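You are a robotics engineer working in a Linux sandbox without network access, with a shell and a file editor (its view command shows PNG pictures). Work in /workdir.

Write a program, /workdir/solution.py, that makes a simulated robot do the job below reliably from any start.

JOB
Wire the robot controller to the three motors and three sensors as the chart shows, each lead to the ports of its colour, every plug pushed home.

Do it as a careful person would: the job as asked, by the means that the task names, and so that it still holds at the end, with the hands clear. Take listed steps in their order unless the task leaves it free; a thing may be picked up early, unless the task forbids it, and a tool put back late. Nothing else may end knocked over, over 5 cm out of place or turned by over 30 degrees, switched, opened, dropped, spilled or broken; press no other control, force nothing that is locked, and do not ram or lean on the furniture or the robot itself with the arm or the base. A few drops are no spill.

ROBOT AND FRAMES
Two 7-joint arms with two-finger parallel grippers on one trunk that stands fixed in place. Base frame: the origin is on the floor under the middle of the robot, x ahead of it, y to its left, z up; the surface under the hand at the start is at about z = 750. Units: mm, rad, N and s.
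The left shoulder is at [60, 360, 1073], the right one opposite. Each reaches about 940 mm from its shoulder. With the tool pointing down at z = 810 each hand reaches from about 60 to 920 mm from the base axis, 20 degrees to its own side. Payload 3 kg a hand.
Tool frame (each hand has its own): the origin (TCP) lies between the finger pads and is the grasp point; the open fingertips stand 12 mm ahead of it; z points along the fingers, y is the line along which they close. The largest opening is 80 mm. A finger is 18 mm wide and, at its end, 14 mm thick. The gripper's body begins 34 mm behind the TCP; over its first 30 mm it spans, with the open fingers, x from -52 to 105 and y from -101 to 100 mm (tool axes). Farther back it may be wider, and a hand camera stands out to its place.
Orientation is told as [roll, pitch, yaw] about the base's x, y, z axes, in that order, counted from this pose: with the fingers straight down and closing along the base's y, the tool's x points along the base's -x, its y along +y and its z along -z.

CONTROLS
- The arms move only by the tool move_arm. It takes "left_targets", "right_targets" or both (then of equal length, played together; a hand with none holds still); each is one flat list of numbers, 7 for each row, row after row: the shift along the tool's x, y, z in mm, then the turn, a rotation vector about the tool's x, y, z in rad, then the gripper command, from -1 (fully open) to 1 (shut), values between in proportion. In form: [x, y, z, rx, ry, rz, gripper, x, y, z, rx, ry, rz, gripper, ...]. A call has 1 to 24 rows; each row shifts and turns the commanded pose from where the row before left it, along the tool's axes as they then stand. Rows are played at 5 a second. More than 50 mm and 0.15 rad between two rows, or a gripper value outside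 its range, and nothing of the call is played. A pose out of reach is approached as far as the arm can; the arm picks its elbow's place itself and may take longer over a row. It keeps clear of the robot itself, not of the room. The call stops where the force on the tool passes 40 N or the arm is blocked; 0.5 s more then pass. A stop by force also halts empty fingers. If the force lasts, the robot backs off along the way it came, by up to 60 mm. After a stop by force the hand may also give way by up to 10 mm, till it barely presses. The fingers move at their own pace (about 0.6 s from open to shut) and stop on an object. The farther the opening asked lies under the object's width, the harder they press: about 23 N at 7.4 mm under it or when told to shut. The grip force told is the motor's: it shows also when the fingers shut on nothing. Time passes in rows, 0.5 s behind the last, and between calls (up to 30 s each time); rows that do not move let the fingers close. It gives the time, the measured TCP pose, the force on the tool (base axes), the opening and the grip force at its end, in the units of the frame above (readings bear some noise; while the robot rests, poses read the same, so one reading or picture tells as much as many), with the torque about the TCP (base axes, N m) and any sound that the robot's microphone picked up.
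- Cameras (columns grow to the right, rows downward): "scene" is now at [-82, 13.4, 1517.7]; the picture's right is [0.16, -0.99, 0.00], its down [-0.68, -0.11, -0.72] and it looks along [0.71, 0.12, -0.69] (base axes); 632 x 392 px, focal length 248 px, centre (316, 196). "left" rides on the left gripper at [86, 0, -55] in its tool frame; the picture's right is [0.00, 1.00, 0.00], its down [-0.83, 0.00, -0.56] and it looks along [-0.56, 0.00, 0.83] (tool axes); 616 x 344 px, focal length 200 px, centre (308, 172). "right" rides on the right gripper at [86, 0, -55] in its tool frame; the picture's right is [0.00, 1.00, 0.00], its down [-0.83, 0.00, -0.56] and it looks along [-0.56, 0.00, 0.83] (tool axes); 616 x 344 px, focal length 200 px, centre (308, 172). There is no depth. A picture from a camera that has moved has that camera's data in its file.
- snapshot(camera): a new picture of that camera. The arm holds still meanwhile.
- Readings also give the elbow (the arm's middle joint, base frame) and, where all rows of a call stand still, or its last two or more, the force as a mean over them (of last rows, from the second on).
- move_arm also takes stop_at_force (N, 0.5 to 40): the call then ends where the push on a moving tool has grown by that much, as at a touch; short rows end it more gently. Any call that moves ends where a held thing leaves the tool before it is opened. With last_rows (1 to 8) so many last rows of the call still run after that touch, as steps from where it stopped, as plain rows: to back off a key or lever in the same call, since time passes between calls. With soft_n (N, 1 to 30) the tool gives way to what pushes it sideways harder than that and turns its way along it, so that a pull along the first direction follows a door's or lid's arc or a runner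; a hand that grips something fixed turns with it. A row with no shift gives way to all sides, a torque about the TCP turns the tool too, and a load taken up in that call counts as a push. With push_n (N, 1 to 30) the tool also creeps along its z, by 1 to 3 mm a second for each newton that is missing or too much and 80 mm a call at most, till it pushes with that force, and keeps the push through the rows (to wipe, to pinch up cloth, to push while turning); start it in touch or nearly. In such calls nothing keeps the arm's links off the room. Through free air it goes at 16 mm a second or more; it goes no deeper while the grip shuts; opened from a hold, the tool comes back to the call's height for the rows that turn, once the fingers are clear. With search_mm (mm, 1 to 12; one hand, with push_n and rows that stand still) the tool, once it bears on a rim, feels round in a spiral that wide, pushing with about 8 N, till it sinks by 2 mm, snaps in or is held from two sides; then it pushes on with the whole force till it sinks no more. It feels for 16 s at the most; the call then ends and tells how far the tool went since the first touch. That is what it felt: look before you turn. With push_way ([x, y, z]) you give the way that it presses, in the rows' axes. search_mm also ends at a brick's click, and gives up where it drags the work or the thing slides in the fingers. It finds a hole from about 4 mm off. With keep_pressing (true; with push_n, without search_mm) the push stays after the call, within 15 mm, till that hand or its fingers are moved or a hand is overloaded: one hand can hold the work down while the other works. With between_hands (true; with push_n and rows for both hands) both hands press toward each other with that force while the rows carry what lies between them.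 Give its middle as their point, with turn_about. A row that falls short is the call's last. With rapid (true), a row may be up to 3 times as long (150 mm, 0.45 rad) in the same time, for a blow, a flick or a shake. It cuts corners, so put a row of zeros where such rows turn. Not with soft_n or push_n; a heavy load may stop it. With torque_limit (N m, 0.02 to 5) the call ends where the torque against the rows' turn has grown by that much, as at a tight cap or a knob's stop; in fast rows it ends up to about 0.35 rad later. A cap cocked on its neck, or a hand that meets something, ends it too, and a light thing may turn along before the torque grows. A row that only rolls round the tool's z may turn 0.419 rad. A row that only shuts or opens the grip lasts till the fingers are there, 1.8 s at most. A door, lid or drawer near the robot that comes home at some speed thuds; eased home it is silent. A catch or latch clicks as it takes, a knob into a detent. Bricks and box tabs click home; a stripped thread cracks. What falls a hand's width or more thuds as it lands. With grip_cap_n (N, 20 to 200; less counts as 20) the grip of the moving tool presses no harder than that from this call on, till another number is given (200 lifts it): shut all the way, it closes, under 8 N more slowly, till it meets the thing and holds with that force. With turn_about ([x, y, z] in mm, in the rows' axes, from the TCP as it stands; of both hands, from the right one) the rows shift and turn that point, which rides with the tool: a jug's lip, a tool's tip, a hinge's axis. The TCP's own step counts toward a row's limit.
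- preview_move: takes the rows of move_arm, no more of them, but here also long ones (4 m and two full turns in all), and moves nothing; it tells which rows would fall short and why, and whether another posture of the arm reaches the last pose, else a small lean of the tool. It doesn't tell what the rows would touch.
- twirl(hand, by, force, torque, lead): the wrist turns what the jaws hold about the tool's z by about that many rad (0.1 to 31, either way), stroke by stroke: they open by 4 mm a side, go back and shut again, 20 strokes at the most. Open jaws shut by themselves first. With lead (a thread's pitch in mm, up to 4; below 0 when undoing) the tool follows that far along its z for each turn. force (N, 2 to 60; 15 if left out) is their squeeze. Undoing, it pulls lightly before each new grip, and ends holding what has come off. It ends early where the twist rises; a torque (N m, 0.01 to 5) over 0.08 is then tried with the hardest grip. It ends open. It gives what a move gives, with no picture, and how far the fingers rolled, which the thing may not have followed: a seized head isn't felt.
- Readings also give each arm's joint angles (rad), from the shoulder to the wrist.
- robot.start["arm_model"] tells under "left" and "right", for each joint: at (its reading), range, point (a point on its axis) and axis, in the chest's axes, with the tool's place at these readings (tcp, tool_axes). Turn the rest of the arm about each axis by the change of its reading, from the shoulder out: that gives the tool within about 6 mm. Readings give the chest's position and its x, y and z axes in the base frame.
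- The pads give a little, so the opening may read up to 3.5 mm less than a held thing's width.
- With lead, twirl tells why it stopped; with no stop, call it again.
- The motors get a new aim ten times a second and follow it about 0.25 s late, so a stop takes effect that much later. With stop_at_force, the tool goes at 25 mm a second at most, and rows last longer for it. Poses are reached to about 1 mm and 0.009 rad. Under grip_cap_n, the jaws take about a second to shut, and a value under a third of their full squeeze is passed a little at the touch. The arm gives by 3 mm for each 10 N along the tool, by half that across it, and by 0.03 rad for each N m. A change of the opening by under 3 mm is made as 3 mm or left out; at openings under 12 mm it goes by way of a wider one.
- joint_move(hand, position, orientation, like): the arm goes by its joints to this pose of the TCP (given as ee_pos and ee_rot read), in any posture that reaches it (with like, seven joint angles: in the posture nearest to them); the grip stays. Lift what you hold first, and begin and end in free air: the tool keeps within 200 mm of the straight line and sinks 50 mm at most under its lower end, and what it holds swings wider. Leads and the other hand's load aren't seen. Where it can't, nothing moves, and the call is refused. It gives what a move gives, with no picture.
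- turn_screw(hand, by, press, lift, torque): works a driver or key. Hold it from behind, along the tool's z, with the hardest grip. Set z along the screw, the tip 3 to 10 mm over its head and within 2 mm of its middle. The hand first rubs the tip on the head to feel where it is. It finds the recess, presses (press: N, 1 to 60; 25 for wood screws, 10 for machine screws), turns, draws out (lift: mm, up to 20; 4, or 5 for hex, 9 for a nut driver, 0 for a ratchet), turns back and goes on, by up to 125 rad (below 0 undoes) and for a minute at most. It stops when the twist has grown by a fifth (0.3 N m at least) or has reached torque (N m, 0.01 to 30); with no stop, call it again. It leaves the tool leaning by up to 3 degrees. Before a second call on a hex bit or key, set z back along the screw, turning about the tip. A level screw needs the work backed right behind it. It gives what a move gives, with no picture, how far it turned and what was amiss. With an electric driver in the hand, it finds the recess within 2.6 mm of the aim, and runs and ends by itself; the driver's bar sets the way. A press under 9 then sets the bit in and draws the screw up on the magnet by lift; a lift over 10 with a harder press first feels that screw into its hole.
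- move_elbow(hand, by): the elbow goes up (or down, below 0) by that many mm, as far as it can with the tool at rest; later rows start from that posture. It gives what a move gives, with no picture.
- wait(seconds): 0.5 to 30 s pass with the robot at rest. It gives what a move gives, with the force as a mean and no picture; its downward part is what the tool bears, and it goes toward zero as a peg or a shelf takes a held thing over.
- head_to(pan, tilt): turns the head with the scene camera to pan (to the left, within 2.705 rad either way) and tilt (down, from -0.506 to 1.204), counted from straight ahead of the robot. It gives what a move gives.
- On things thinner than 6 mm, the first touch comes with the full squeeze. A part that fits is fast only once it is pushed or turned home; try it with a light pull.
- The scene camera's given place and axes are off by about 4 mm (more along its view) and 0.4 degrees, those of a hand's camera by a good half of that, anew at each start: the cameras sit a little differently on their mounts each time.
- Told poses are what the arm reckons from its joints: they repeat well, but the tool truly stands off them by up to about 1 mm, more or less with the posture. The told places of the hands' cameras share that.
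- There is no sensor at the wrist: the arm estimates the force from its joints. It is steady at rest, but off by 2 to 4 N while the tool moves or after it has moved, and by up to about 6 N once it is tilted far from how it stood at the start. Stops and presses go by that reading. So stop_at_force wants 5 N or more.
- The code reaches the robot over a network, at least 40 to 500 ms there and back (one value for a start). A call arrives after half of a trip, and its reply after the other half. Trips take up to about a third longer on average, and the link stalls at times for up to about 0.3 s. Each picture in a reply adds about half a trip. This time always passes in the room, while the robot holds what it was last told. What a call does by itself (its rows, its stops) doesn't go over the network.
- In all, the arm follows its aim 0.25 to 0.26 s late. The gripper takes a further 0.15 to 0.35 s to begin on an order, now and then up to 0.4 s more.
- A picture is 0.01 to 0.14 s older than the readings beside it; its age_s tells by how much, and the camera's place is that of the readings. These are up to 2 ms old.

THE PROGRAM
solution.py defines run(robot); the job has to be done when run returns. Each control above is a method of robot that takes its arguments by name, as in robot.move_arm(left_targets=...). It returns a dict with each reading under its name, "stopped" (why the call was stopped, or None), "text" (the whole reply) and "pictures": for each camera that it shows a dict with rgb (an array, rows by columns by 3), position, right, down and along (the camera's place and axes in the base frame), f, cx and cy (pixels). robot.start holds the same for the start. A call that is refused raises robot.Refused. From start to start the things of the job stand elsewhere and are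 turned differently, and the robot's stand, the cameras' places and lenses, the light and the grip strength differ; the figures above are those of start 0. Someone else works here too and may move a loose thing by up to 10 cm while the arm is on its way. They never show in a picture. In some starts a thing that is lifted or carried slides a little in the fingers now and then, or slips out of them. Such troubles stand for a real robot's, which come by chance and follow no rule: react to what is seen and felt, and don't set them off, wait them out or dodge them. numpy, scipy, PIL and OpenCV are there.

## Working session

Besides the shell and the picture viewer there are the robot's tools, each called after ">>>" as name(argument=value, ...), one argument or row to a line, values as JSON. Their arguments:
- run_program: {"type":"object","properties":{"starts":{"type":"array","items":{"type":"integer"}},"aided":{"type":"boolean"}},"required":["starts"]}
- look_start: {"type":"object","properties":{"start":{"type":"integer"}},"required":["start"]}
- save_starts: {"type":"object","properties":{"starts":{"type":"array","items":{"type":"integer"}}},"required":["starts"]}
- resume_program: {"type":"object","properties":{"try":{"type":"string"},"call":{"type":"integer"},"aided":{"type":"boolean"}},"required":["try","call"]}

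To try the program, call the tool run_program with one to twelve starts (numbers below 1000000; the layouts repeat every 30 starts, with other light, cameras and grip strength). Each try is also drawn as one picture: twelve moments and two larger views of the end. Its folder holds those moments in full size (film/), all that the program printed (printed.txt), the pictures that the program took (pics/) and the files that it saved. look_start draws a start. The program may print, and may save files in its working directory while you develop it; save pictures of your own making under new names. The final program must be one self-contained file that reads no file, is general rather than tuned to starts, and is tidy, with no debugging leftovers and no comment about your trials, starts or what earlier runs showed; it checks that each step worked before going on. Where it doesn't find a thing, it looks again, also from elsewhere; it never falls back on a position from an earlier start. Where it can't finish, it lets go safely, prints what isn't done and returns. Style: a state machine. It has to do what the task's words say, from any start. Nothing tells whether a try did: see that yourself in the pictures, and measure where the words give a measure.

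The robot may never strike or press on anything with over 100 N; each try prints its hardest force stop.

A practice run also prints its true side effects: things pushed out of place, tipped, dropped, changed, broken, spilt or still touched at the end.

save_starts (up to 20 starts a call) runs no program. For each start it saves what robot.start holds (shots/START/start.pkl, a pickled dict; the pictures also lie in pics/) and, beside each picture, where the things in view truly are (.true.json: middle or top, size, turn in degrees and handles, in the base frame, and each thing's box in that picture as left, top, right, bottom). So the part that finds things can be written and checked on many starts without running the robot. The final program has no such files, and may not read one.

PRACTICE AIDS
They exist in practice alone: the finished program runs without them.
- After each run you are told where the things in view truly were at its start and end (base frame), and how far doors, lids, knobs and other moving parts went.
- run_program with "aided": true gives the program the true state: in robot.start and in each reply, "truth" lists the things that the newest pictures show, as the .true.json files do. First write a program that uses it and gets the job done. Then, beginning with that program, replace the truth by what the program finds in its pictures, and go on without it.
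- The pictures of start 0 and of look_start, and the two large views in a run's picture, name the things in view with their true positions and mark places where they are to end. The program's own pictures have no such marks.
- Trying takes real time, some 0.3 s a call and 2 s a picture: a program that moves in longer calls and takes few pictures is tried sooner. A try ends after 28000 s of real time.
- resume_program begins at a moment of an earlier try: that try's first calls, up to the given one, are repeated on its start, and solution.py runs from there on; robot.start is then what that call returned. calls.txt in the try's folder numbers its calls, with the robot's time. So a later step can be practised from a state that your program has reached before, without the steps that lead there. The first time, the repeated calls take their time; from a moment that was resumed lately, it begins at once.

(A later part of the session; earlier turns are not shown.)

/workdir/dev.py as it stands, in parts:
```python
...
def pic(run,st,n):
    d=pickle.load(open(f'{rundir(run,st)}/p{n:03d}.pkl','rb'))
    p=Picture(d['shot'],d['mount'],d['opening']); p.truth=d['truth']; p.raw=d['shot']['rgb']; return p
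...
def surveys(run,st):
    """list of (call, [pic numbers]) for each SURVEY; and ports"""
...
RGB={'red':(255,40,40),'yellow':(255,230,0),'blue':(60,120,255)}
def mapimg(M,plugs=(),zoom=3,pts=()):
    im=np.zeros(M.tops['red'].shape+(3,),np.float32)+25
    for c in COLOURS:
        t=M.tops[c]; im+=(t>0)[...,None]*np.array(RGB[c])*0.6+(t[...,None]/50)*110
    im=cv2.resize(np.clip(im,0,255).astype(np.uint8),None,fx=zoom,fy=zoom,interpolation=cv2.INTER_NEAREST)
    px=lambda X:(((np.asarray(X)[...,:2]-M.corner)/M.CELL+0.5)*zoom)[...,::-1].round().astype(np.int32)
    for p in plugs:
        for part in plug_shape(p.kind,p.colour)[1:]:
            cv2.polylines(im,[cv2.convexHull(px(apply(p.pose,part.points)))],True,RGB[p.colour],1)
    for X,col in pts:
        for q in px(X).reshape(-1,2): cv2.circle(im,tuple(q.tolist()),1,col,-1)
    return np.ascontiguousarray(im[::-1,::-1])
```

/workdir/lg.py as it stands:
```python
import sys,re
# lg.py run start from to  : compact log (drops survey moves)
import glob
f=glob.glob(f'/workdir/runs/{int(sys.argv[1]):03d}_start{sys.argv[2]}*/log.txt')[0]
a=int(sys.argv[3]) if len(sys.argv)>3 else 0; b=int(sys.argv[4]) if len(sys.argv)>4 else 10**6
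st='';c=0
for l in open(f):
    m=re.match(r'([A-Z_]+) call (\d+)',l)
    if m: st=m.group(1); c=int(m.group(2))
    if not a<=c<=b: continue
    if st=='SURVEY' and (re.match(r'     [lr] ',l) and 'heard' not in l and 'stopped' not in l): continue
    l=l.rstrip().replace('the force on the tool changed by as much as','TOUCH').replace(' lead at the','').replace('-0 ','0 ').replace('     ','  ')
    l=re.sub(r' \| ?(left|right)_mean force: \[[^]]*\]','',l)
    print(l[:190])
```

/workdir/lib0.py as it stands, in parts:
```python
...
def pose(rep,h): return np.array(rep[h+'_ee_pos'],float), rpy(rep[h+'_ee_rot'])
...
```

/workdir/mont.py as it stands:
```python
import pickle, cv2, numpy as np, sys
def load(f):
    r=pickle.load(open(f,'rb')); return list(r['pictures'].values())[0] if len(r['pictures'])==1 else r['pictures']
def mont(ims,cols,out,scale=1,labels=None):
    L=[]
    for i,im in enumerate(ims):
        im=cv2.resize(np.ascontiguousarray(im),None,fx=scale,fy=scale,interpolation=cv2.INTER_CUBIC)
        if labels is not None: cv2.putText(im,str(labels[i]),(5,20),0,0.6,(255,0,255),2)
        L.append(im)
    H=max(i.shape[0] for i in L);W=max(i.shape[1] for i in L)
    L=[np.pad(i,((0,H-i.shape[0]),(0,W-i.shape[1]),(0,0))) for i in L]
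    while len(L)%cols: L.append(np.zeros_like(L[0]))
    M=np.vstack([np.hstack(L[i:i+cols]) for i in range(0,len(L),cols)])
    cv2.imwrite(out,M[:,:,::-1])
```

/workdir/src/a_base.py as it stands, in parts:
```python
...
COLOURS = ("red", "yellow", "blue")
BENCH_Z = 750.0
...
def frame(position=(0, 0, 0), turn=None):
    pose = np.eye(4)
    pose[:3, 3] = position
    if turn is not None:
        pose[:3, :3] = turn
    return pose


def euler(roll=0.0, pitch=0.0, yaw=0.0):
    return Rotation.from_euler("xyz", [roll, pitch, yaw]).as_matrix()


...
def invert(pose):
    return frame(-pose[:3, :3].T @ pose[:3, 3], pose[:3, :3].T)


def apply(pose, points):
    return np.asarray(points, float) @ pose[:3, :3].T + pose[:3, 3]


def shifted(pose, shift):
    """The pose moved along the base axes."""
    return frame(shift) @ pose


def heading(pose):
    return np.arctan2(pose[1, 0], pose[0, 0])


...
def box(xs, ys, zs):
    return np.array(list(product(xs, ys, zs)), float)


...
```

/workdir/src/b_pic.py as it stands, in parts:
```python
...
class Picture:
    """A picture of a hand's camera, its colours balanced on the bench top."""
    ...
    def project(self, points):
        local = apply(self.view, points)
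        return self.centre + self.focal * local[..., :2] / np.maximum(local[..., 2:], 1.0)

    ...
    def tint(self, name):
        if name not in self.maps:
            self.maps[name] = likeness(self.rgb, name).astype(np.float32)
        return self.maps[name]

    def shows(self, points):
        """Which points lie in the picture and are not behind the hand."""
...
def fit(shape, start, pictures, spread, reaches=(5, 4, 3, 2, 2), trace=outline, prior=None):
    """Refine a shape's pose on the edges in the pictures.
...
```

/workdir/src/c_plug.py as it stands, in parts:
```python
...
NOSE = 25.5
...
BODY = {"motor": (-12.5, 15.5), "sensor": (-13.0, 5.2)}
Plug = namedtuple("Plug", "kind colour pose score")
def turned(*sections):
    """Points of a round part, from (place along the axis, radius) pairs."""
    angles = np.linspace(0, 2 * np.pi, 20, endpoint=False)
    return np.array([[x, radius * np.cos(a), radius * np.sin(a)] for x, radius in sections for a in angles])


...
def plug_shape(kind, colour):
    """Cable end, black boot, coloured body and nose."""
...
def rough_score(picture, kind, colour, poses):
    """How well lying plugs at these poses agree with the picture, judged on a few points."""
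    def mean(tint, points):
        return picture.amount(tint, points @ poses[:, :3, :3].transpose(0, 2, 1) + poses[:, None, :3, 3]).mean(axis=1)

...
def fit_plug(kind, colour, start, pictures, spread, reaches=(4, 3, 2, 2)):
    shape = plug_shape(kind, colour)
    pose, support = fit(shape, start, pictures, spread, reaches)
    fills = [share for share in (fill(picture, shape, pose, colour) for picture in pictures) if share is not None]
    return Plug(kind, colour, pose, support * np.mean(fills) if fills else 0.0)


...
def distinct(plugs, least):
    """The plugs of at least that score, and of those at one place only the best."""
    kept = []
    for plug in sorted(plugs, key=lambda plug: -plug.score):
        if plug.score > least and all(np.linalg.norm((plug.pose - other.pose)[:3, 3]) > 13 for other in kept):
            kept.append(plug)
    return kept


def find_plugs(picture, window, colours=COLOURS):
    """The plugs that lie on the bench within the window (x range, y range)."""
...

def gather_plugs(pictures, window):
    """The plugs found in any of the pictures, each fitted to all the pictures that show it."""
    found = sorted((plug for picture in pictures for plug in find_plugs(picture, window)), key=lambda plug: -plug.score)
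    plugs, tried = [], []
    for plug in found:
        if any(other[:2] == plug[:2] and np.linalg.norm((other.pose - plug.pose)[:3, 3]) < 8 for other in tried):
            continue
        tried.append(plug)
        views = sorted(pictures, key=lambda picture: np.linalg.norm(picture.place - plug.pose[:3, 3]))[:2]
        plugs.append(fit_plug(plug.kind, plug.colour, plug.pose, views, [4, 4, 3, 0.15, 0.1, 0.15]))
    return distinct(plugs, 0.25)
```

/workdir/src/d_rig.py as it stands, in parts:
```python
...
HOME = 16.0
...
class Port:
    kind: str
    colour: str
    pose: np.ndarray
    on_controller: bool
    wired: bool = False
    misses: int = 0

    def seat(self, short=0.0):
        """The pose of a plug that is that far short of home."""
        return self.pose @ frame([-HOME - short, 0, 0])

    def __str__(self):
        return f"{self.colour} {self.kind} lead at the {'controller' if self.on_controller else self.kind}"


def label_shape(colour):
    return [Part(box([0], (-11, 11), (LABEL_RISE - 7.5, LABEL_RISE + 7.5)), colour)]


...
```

View /workdir/v/a.png

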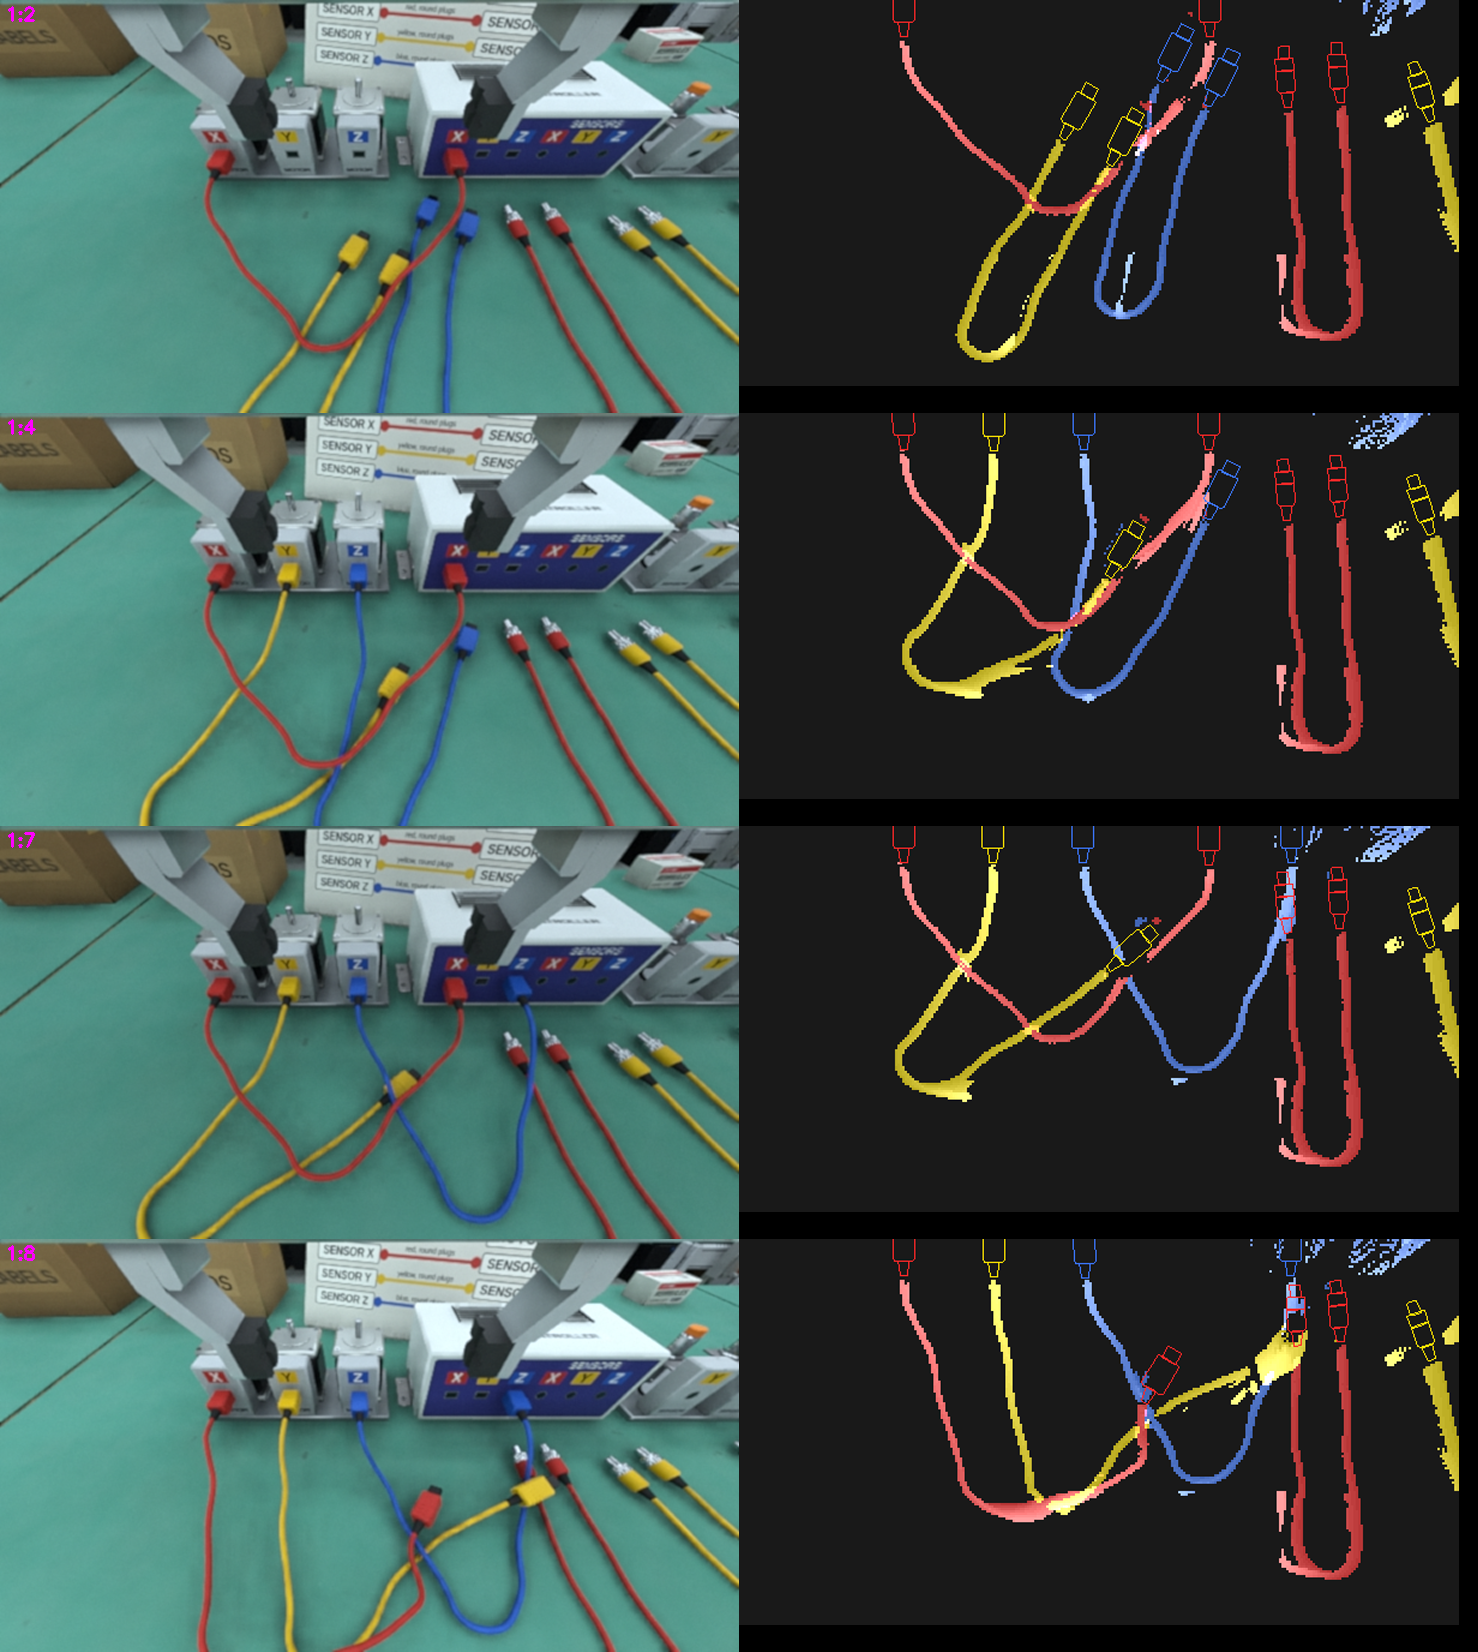

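View /workdir/v/b.png

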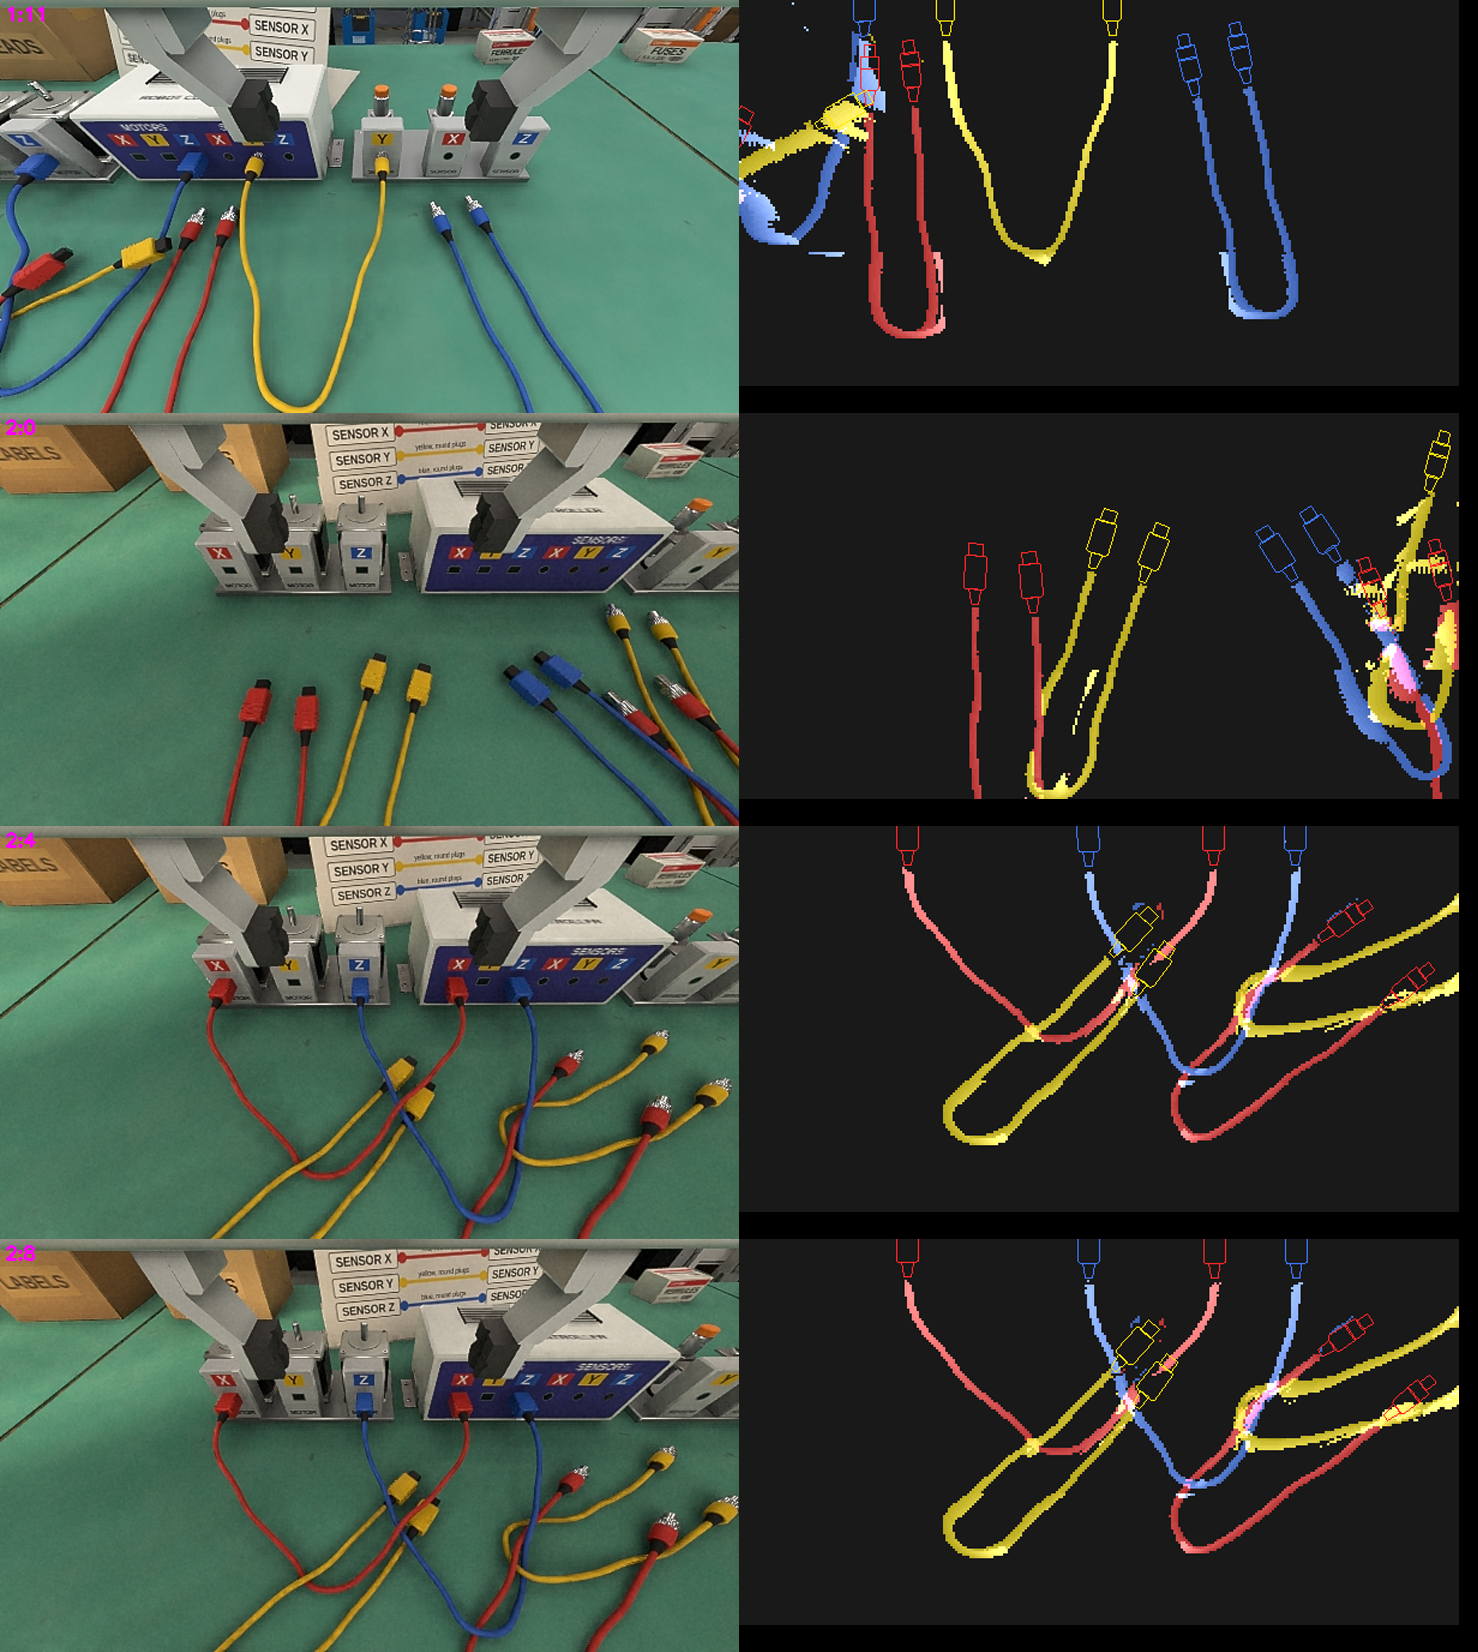

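```bash
cd /workdir && grep -n -B7 -A3 "passe\|40 N\|blocked" runs/013_start1/log.txt | cut -c1-200 | head -60; grep -n -B7 -A3 "passe\|40 N\|blocked" runs/013_start2/log.txt | cut -c1-200 | head -40
```

```text
374-   option [667.4 190.6] -> yellow motor lead at the controller: 1.26 left (663.4,193.6,765.4|r0 p-18 y-38) open 23.0
375-GRASP call 186 t 295.6 yellow motor lead at the controller
376-     l 9r  -> (663.7,193.7,819.6|r0 p-18 y-38) F [-0.7 -0.3  1.4] w 33.2 t 301.7   
377-     pic 71
378-     fit yellow motor (666.0,188.0,756.0|r3 p1 y-50) score 0.28 moved [ 0.5 -2.9 -0.3]
379-   option [666. 188.] -> yellow motor lead at the controller: 1.31 left (662.8,191.8,765.4|r0 p-18 y-50) open 23.0
380-     l 2r  -> (663.2,191.1,810.4|r0 p-18 y-49) F [-1.  -0.6  1.6] w 23.1 t 303.5   
381:     l 10r 8 -> (662.8,191.5,778.1|r0 p-18 y-49) F [-1.1 -0.2  0.2] w 23.1 t 305.8  stopped in row 9 (left hand): the force on the tool passed its limit at 40  stops so far: 1, the hardest at 40 N
382:     l 4r  -> (662.5,192.3,832.8|r0 p-18 y-49) F [-0.3 -0.1 -0.1] w 23.1 t 307.3   stops so far: 1, the hardest at 40 N
383-SURVEY call 191 t 307.3 
384:     l 10r  -> (672.5,404.8,925.8|r0 p-4 y0) F [ 0.3 -0.9  0.3] w 80.0 t 309.9   stops so far: 1, the hardest at 40 N
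385-     pic 72
386:     l 4r  -> (580.8,319.4,924.4|r0 p8 y0) F [ 0.2  0.8 -1.2] w 80.0 t 311.9   stops so far: 1, the hardest at 40 N
387-     pic 73
388:     l 4r  -> (671.2,233.8,925.0|r0 p-4 y0) F [-0.1  1.5 -0.6] w 80.0 t 313.6   stops so far: 1, the hardest at 40 N
389-     pic 74
390:     l 4r  -> (581.0,146.9,925.4|r-0 p8 y-0) F [1.  1.1 0.3] w 80.0 t 315.2   stops so far: 1, the hardest at 40 N
391-     pic 75
392:     l 4r  -> (671.3,61.5,924.8|r0 p-3 y0) F [-1.6  1.5 -1. ] w 80.0 t 316.9   stops so far: 1, the hardest at 40 N
393-     pic 76
394-   plug yellow motor (696.9,206.6,756.8|r3 p1 y-44) 0.59
395-   plug yellow motor (667.4,189.6,757.4|r-3 p0 y-38) 0.66
--
398-   plug yellow sensor (733.6,-79.8,756.0|r-0 p0 y-57) 0.65
399-   plug yellow sensor (674.8,-92.1,756.4|r-1 p2 y-63) 0.68
400-   plug blue sensor (671.5,-215.1,757.3|r0 p-1 y23) 0.62
401-   plug blue sensor (687.1,-255.4,757.9|r-1 p-1 y23) 0.61
402-   option [696.9 206.6] -> yellow motor lead at the motor: 1.34 left (695.4,208.0,765.4|r0 p-18 y-44) open 23.0
403-   option [667.4 189.6] -> yellow motor lead at the controller: 1.30 left (665.8,190.9,765.4|r-0 p-18 y-38) open 23.0
404-GRASP call 201 t 316.9 yellow motor lead at the motor
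405:     l 10r  -> (696.2,206.8,820.0|r0 p-19 y-44) F [-1.1 -0.7  1.7] w 33.4 t 323.3   stops so far: 1, the hardest at 40 N
406-     pic 77
407-     fit yellow motor (697.0,208.0,756.8|r1 p0 y-45) score 0.52 moved [-0.8  1.1 -0.1]
408-   option [697. 208.] -> yellow motor lead at the motor: 1.11 left (695.6,209.4,765.4|r-0 p-18 y-45) open 23.0
409:     l 1r  -> (696.3,209.3,810.4|r0 p-18 y-45) F [-0.5 -0.4  1.6] w 23.3 t 325.0   stops so far: 1, the hardest at 40 N
410:     l 10r 8 -> (696.4,209.5,779.3|r-0 p-18 y-45) F [-0.4 -0.9  2.1] w 23.3 t 327.4  stopped in row 9 (left hand): the force on the tool changed by as much as w stops so far: 1, the hardest at 40 
411:     l 4r  -> (695.7,210.0,834.3|r0 p-18 y-45) F [-1.6 -0.3 -1.7] w 23.3 t 328.8   stops so far: 1, the hardest at 40 N
412-SURVEY call 206 t 328.8 
413:     l 9r  -> (671.8,406.0,924.7|r-0 p-4 y-0) F [ 0.7 -0.8 -0.6] w 80.0 t 331.3   stops so far: 1, the hardest at 40 N
414-     pic 78
```

```bash
cd /workdir && python lg.py 13 1 20 75 | head -70
```

```text
GRASP call 21 t 35.0 red motor motor
  l 10r  -> (711.7,351.9,818.5|r0 p-19 y-18) F [1.4 0.8 0.7] w 39.9 t 42.9
  pic 9
  fit red motor (711.1,352.4,758.0|r0 p2 y-18) score 0.89 moved [-0.3  0.2  0.2]
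   option [711.1 352.4] -> red motor motor: 0.00 left (709.2,353.0,765.4|r0 p-18 y-18) open 30.0
  l 1r  -> (709.1,353.0,810.3|r0 p-18 y-18) F [0.2 0.2 0.9] w 30.0 t 45.4
  l 9r 8 -> (709.1,352.8,765.6|r0 p-18 y-18) F [0.6 1.3 0.2] w 30.0 t 48.1
  l 2r  -> (709.1,352.8,765.5|r0 p-18 y-18) F [ 0.6  1.3 -0.1] w 17.4 t 49.8
CARRY call 26 t 49.8 red motor motor
  l 9r 14 -> (749.4,395.1,803.0|r0 p-18 y-0) F [ 0.6 -0.1  0.7] w 17.4 t 56.2
INSERT call 27 t 56.2 red motor motor
  pic 10
  fit red motor (752.9,394.8,795.0|r0 p0 y-0) score 0.92 moved [ 2.  -0.3 -0.6]
  sight nose [-17.8  -0.6   0.9] deg [ 0.  -0.4 -0.2] port [796.7 395.6 794.1] held (4.0,-0.0,-8.2|r0 p0 y0)
  l 4r 10 -> (763.0,395.1,802.6|r0 p-18 y-0) F [-0.2  0.5  0.1] w 17.4 t 58.6
  pic 11
  fit red motor (766.5,394.9,794.5|r0 p0 y-0) score 0.93 moved [-0.1  0.  -0. ]
  sight nose [-3.9 -0.7  0.1] deg [-0.  -0.1 -0.1] port [796.3 395.8 794.4] held (3.9,-0.0,-8.2|r0 p0 y0)
  l 22r 20 -> (776.2,395.4,802.8|r0 p-18 y0) F [-0.6  0.4 -0.6] w 17.4 t 64.5 heard: snap stopped in row 21 (left hand): TOUCH
RELEASE call 31 t 64.5 red motor motor
  l 2r  -> (776.2,395.4,802.8|r0 p-18 y0) F [0.1 0.  0. ] w 20.6 t 66.5
  l 9r  -> (756.8,395.1,861.6|r0 p-18 y0) F [ 1.7  0.3 -1.4] w 20.6 t 69.2
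SURVEY call 33 t 69.2
  pic 12
  pic 13
  pic 14
  pic 15
  pic 16
   plug red motor (697.4,309.9,758.1|r-1 p2 y-19) 0.80
   plug yellow motor (689.9,250.7,757.7|r3 p1 y-29) 0.69
   plug yellow motor (668.5,212.1,757.8|r0 p-1 y-30) 0.74
   plug blue motor (738.1,170.7,757.9|r-4 p1 y-26) 0.62
   plug blue motor (718.0,131.5,758.2|r0 p1 y-26) 0.69
   plug red sensor (719.6,77.2,757.5|r0 p1 y4) 0.72
   plug red sensor (723.3,33.2,757.3|r0 p1 y4) 0.73
   plug yellow sensor (707.6,-37.1,756.4|r-3 p-1 y18) 0.73
   plug yellow sensor (720.7,-79.4,756.2|r1 p-2 y19) 0.67
   plug blue sensor (729.7,-199.4,756.8|r0 p-1 y14) 0.65
   plug blue sensor (739.4,-241.6,757.3|r1 p-3 y17) 0.67
   option [697.4 309.9] -> red motor controller: 0.01 left (695.5,310.6,765.4|r0 p-18 y-19) open 30.0
   option [689.9 250.7] -> yellow motor motor: 0.11 left (688.1,251.7,765.4|r0 p-18 y-29) open 30.0
   option [668.5 212.1] -> yellow motor controller: 0.79 left (666.7,213.1,765.4|r0 p-18 y-30) open 30.0
   option [738.1 170.7] -> blue motor motor: 0.08 left (736.3,171.5,765.4|r0 p-18 y-26) open 30.0
   option [718.  131.5] -> blue motor controller: 0.05 left (716.2,132.4,765.4|r0 p-18 y-26) open 30.0
GRASP call 43 t 81.4 red motor controller
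  l 9r  -> (695.8,309.9,819.6|r0 p-18 y-18) F [ 0.8  1.6 -0.4] w 39.9 t 88.6
  pic 17
  fit red motor (697.1,310.3,758.3|r0 p2 y-19) score 0.90 moved [-0.5  0.2  0.2]
   option [697.1 310.3] -> red motor controller: 0.00 left (695.2,311.0,765.4|r0 p-18 y-19) open 30.0
  l 1r  -> (695.7,311.1,809.7|r0 p-18 y-19) F [ 0.6  0.4 -0.2] w 30.0 t 91.1
  l 9r 8 -> (695.2,311.2,764.9|r0 p-18 y-19) F [1.  0.5 0.1] w 30.0 t 93.9
  l 2r  -> (695.2,311.2,764.9|r0 p-18 y-19) F [1.1 0.8 0.2] w 17.4 t 95.7
CARRY call 48 t 95.7 red motor controller
  l 15r 14 -> (748.7,141.3,803.0|r0 p-18 y0) F [1.3 0.9 0.5] w 17.4 t 107.4
INSERT call 49 t 107.4 red motor controller
  pic 18
  fit red motor (750.4,140.9,795.8|r0 p0 y0) score 0.90 moved [ 0.1  0.2 -0.5]
  sight nose [-15.    0.4   1.3] deg [-0.2 -0.4  0.1] port [791.3 140.9 794.7] held (2.1,-0.0,-7.1|r0 p0 y0)
  l 3r 10 -> (759.6,140.8,801.2|r0 p-18 y0) F [1.2 1.9 0.1] w 17.4 t 109.5
  pic 19
  fit red motor (761.4,140.2,794.3|r0 p0 y0) score 0.90 moved [-0.1  0.  -0. ]
  sight nose [-4.3  0.  -0.4] deg [-0.1 -0.3  0.1] port [791.5 140.9 794.6] held (2.1,0.0,-7.1|r0 p0 y0)
  l 22r 20 -> (775.9,140.7,802.4|r0 p-17 y-0) F [-0.3  0.3  1.1] w 17.4 t 115.4 heard: snap stopped in row 21 (left hand): TOUCH
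RELEASE call 53 t 115.4 red motor controller
  l 2r  -> (776.0,140.5,801.5|r0 p-17 y-0) F [1.  0.6 0.5] w 20.6 t 117.2
  l 9r  -> (757.0,140.2,861.6|r0 p-17 y-0) F [ 1.3  0.8 -1.1] w 20.6 t 120.1
SURVEY call 55 t 120.1
  pic 20
  pic 21
  pic 22
```

```bash
cd /workdir && mkdir -p old && cp -r src old/src_013 && git --version 2>/dev/null; python - <<'EOF'
import re
s=open('src/c_plug.py').read()
i=s.index('def gather_plugs')
s=s[:i]+'''def nearest_views(pictures, pose, count=3):
    """The pictures that show a plug at this pose from nearest by."""
    axis = apply(pose, box((-20, -10, 0, 10), [0], [0]))
    showing = [picture for picture in pictures if picture.shows(axis).all()]
    return sorted(showing, key=lambda picture: np.linalg.norm(picture.place - pose[:3, 3]))[:count]


def settle_plug(plug, eye, pictures):
    """Fit a plug that was seen from one place to several pictures: it may lie higher, or on its side."""
    views = nearest_views(pictures, plug.pose)
    ray = (eye - plug.pose[:3, 3]) / (eye[2] - plug.pose[2, 3])
    poses = np.array([shifted(plug.pose, ray * rise) for rise in range(0, 42, 3)])
    scores = sum((rough_score(view, plug.kind, plug.colour, poses) for view in views), -0.02 * np.arange(len(poses)))
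    tries = []
    for roll in (0, 0.5, -0.5, np.pi / 2) if plug.kind == "motor" else (0,):
        start = poses[scores.argmax()] @ frame(turn=euler(roll))
        tries.append(fit_plug(plug.kind, plug.colour, start, views, [4, 4, 3, 0.15, 0.15, 0.15]))
        if tries[0].score > 0.62:
            break
    return max(tries, key=lambda result: result.score + 0.04 * (result is tries[0]))


def gather_plugs(pictures, window):
    """The loose plugs found in any of the pictures."""
    found = [(plug, picture.place) for picture in pictures for plug in find_plugs(picture, window)]
    plugs, tried = [], []
    for plug, eye in sorted(found, key=lambda pair: -pair[0].score):
        if not any(other[:2] == plug[:2] and distance(other.pose, plug.pose) < 8 for other in tried):
            tried.append(plug)
            plugs.append(settle_plug(plug, eye, pictures))
    return distinct(plugs, 0.25)
'''
s=s.replace("all(np.linalg.norm((plug.pose - other.pose)[:3, 3]) > 13 for other in kept)","all(distance(plug.pose, other.pose) > 13 for other in kept)")
open('src/c_plug.py','w').write(s)
s=open('src/a_base.py').read()
s=s.replace('''def heading(pose):
    return np.arctan2(pose[1, 0], pose[0, 0])
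''','''def distance(pose, other):
    return np.linalg.norm((pose - other)[:3, 3])


def angles(pose):
    """Roll, pitch and yaw."""
    return Rotation.from_matrix(pose[:3, :3]).as_euler("xyz")


def direction(yaw):
    return np.stack([np.cos(yaw), np.sin(yaw), np.zeros_like(yaw)], axis=-1)
''')
open('src/a_base.py','w').write(s)
s=open('src/c_plug.py').read()
s=s.replace("    angles = np.linspace(0, 2 * np.pi, 20, endpoint=False)\n    return np.array([[x, radius * np.cos(a), radius * np.sin(a)] for x, radius in sections for a in angles])","    around = np.linspace(0, 2 * np.pi, 20, endpoint=False)\n    return np.array([[x, radius * np.cos(a), radius * np.sin(a)] for x, radius in sections for a in around])")
open('src/c_plug.py','w').write(s)
EOF
cat > src/d_z_map.py <<'EOF'


# ---------------------------------------------------------------- the bench as last seen

CELL = 2.0
LEVELS = BENCH_Z + np.arange(2.5, 52, 3.0)
TRACE_STEP = 6.0


def paint(image, pixels, value):
    """Fill the convex outline of the pixels."""
    cv2.fillConvexPoly(image, cv2.convexHull(np.round(pixels * 8).astype(np.int32)), value, shift=3)


def cable_tints(picture, plugs, panel):
    """A picture's cable colours, and for each pixel the height below which it can't tell of a cable."""
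    tints = cv2.dilate(np.dstack([picture.tint(colour) for colour in COLOURS]), np.ones((2, 2), np.uint8))
    shade = np.zeros(picture.hidden.shape, np.float32)
    things = [([panel], "blue", np.inf)]
    for plug in plugs:
        parts = [apply(plug.pose, part.points) for part in plug_shape(plug.kind, plug.colour)[1:]]
        things.append((parts, plug.colour, plug.pose[2, 3] + 4))
    for parts, colour, height in things:
        mask = np.zeros_like(picture.hidden)
        for points in parts:
            paint(mask, picture.project(points), 1)
        mask = cv2.dilate(mask, np.ones((5, 5), np.uint8)) > 0
        tints[mask, COLOURS.index(colour)] = 0
        shade[mask] = np.minimum(height, LEVELS[-1] + 1)
    return tints, shade


class Scene:
    """The loose plugs and, carved out of several pictures, a map from above of each colour's cables."""

    def __init__(self, pictures, ports):
        face = np.mean([port.pose[0, 3] for port in ports])
        ys = [picture.place[1] for picture in pictures]
        window = (face - 400, face - 8), (min(ys) - 170, max(ys) + 170)
        self.corner = np.array(window)[:, 0]
        self.loose = [plug for plug in gather_plugs(pictures, window)
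                      if all(distance(plug.pose, port.seat(3)) > 13 for port in ports)]
        self.plugs = self.loose + [Plug(port.kind, port.colour, port.seat(), 1.0) for port in ports if port.filled]
        panel = np.vstack([apply(port.pose, box([0], (-28, 28), (-42, 42))) for port in ports if port.on_controller])
        self.cables = self.carve(pictures, window, panel)

    def carve(self, pictures, window, panel):
        """For each colour and cell: the least height at which a cable may run there; 0 where there is none."""
        xs, ys = (np.arange(low, high, CELL) for low, high in window)
        points = np.stack(np.meshgrid(xs, ys, LEVELS, indexing="ij"), -1).reshape(-1, 3)
        views, votes = np.zeros(len(points)), np.zeros((len(points), len(COLOURS)))
        for picture in sorted(pictures, key=lambda picture: picture.place[0]):
            tints, shade = cable_tints(picture, self.plugs, panel)
            pixels = picture.project(points)
            tinted = picture.read(tints, pixels + 0.5) > 0.35
            telling = picture.shows(points) & (points[:, 2] > picture.read(shade, pixels))
            keep = ~telling | tinted.any(axis=1)
            points, views, votes = points[keep], (views + telling)[keep], (votes + tinted * telling[:, None])[keep]
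        cables = {}
        for colour, count in zip(COLOURS, votes.T):
            cable = points[(count >= 2) & (count > 0.5 * views)]
            cable = cable[np.argsort(-cable[:, 2])]
            cables[colour] = np.zeros((len(xs), len(ys)), np.float32)
            cables[colour][tuple(np.round(self.cells(cable)).astype(int).T)] = cable[:, 2] - BENCH_Z
        return cables

    def cells(self, points):
        return (points[..., :2] - self.corner) / CELL

    def read(self, layer, points):
        return Picture.read(layer, self.cells(points)[..., ::-1])

    def trace(self, plug):
        """Points along a plug's cable, from its boot on, for as far as it can be followed."""
        own = cv2.GaussianBlur(np.sign(self.cables[plug.colour]), None, 1.2)
        crossing = 0.4 * cv2.GaussianBlur(np.sign(sum(self.cables.values())), None, 1.2)
        ground = np.maximum(np.minimum(own, 0.8), crossing)
        paths = apply(plug.pose, [[[BODY[plug.kind][0] - 12, 0, 0]]])
        yaws, scores, bends = np.array([angles(plug.pose)[2] + np.pi]), np.zeros(1), np.linspace(-0.36, 0.36, 7)
        for _ in range(32):
            yaws = (yaws[:, None] + bends).ravel()
            paths = np.repeat(paths, len(bends), axis=0)
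            paths = np.concatenate([paths, paths[:, -1:] + TRACE_STEP * direction(yaws)[:, None]], axis=1)
            scores = (scores[:, None] - 2 * bends ** 2).ravel() + self.read(ground, paths[:, -1])
            best = np.argsort(-scores)[:150]
            paths, yaws, scores = paths[best], yaws[best], scores[best]
        return paths[0, :np.argmax(np.cumsum(self.read(own, paths[0]) - 0.15)) + 1]

    def obstacles(self, plug, path):
        """A map of all but this plug and the stretch of its cable along the path."""
        layer = self.cables[plug.colour].copy()
        line = np.vstack([apply(plug.pose, [NOSE, 0, 0]), path])
        cv2.polylines(layer, [np.round(self.cells(line)[:, ::-1]).astype(np.int32)], False, 0, 7)
        paint(layer, self.cells(apply(plug.pose, box((-26, 30), (-13, 13), [0])))[:, ::-1], 0)
        layer = np.sign(layer + sum(self.cables[colour] for colour in COLOURS if colour != plug.colour))
        for other in self.plugs:
            if other is not plug:
                for part in plug_shape(other.kind, other.colour)[1:]:
                    paint(layer, self.cells(apply(other.pose, part.points))[:, ::-1], 1)
        return layer
EOF
python - <<'EOF'
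s=open('/workdir/src/d_rig.py').read()
s=s.replace('''    wired: bool = False
    misses: int = 0
''','''    filled: bool = False
    home: bool = False
    tries: int = 0
''')
s+='''

def plug_in_port(port, pictures):
    """How far short of home a plug sits in the port, judged against the port's label; None if it is empty."""
    views = nearest_views(pictures, port.seat())
    plug = max((fit_plug(port.kind, port.colour, port.seat(short), views, [3, 2, 1, 0.01, 0.05, 0.05]) for short in (0, 6)),
               key=lambda plug: plug.score)
    if plug.score < 0.2:
        return None
    label = fit(label_shape(port.colour), port.pose, views, [2, 2, 1, 1e-4, 1e-4, 1e-4], (4, 3, 2))
    return -HOME - apply(invert(label.pose), plug.pose[:3, 3])[0]
'''
open('/workdir/src/d_rig.py','w').write(s)
s=open('/workdir/dev.py').read()
i=s.index('def mapimg')
s=s[:i]+'''def mapimg(M,zoom=3,pts=()):
    im=np.zeros(M.cables['red'].shape+(3,),np.float32)+25
    for c in COLOURS:
        t=M.cables[c]; im+=(t>0)[...,None]*np.array(RGB[c])*0.6+(t[...,None]/50)*110
    im=cv2.resize(np.clip(im,0,255).astype(np.uint8),None,fx=zoom,fy=zoom,interpolation=cv2.INTER_NEAREST)
    px=lambda X:((M.cells(np.asarray(X))+0.5)*zoom)[...,::-1].round().astype(np.int32)
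    for p in M.plugs:
        for part in plug_shape(p.kind,p.colour)[1:]:
            cv2.polylines(im,[cv2.convexHull(px(apply(p.pose,part.points)))],True,RGB[p.colour],1)
    for X,col in pts:
        for q in px(X).reshape(-1,2): cv2.circle(im,tuple(q.tolist()),1,col,-1)
    return np.ascontiguousarray(im[::-1,::-1])
'''
open('/workdir/dev.py','w').write(s)
EOF
cat > t8.py <<'EOF'
from dev import *
import time
ims=[];lab=[]
for st,ks in ((1,(2,7,8,11)),(2,(0,4))):
    S,ports=surveys(13,st)
    for k in ks:
        P=[pic(13,st,n) for n in S[k][1]]
        sh=[plug_in_port(p,P) for p in ports]
        for p,s in zip(ports,sh): p.filled=s is not None
        print(st,k,[None if s is None else round(s,1) for s in sh])
        t=time.time(); M=Scene(P,ports); print('   time',round(time.time()-t,1),[(p.colour[0]+p.kind[0],round(p.pose[2,3]),np.degrees(angles(p.pose)).round().astype(int).tolist(),round(p.score,2)) for p in M.loose])
        ims+=[mapimg(M,2,[(M.trace(p),(255,255,255)) for p in M.loose])]; lab+=[f'{st}:{k}']
mont(ims,2,'v/a.png',1.1,lab)
EOF
python t8.py
```

```text
1 2 [np.float64(-0.2), None, None, np.float64(-0.4), None, None, None, None, None, None, None, None]
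   time 2.5 [('ym', 757, [-1, 1, -29], np.float64(0.72)), ('ys', 758, [0, -1, 18], np.float64(0.69)), ('rs', 758, [0, 1, 4], np.float64(0.68)), ('rs', 758, [0, 0, 4], np.float64(0.68)), ('ys', 757, [4, -3, 20], np.float64(0.67)), ('bm', 758, [3, 1, -26], np.float64(0.63)), ('ym', 758, [1, 3, -28], np.float64(0.44)), ('bm', 758, [-2, 1, -27], np.float64(0.38))]
1 7 [np.float64(-0.0), np.float64(0.0), np.float64(0.5), np.float64(2.5), None, np.float64(-0.8), None, None, None, None, None, None]
   time 1.8 [('rs', 757, [0, 1, 3], np.float64(0.7)), ('ys', 757, [-1, -2, 19], np.float64(0.68)), ('ys', 757, [4, -3, 20], np.float64(0.68)), ('rs', 758, [0, 1, 5], np.float64(0.46)), ('ym', 758, [-6, 1, -49], np.float64(0.36))]
1 8 [np.float64(-0.3), np.float64(-0.2), np.float64(1.7), None, None, np.float64(0.4), None, None, None, None, None, None]
   time 2.1 [('rm', 765, [-16, -2, -31], np.float64(0.78)), ('ym', 775, [19, -11, -68], np.float64(0.7)), ('ys', 757, [2, -2, 18], np.float64(0.69)), ('rs', 757, [0, 0, 5], np.float64(0.67)), ('ys', 757, [-3, -3, 21], np.float64(0.67)), ('rs', 757, [-1, -2, 3], np.float64(0.38))]
1 11 [np.float64(-0.9), np.float64(0.0), np.float64(1.3), None, None, np.float64(-0.9), None, np.float64(-1.3), None, np.float64(-0.6), None, None]
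   time 2.0 [('rm', 765, [-15, -3, -31], np.float64(0.84)), ('ym', 775, [16, -13, -69], np.float64(0.77)), ('bs', 757, [-3, 4, 11], np.float64(0.74)), ('rs', 757, [1, 3, 5], np.float64(0.73)), ('bs', 757, [2, 3, 12], np.float64(0.72)), ('rs', 757, [-1, 2, 1], np.float64(0.66))]
2 0 [None, None, None, None, None, None, None, None, None, None, None, None]
   time 2.9 [('bm', 757, [-2, 1, 33], np.float64(0.88)), ('bm', 758, [-3, 6, 32], np.float64(0.86)), ('rm', 757, [-1, 1, -2], np.float64(0.83)), ('ym', 757, [0, 1, -18], np.float64(0.8)), ('rm', 757, [2, 1, 4], np.float64(0.79)), ('ym', 756, [-1, 1, -20], np.float64(0.78)), ('rs', 758, [-1, 2, 13], np.float64(0.72)), ('ys', 757, [-1, 2, -16], np.float64(0.64)), ('ys', 757, [0, 2, -17], np.float64(0.62)), ('rs', 758, [0, 5, 19], np.float64(0.53))]
2 4 [np.float64(-0.1), None, np.float64(0.0), np.float64(-0.2), None, np.float64(-0.2), None, None, None, None, None, None]
   time 2.1 [('ys', 755, [0, 0, -57], np.float64(0.66)), ('ym', 757, [1, 1, -36], np.float64(0.64)), ('ys', 755, [2, 1, -62], np.float64(0.62)), ('rs', 756, [-2, 0, -50], np.float64(0.62)), ('rs', 757, [0, 3, -55], np.float64(0.6)), ('ym', 756, [7, 1, -44], np.float64(0.49))]
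```

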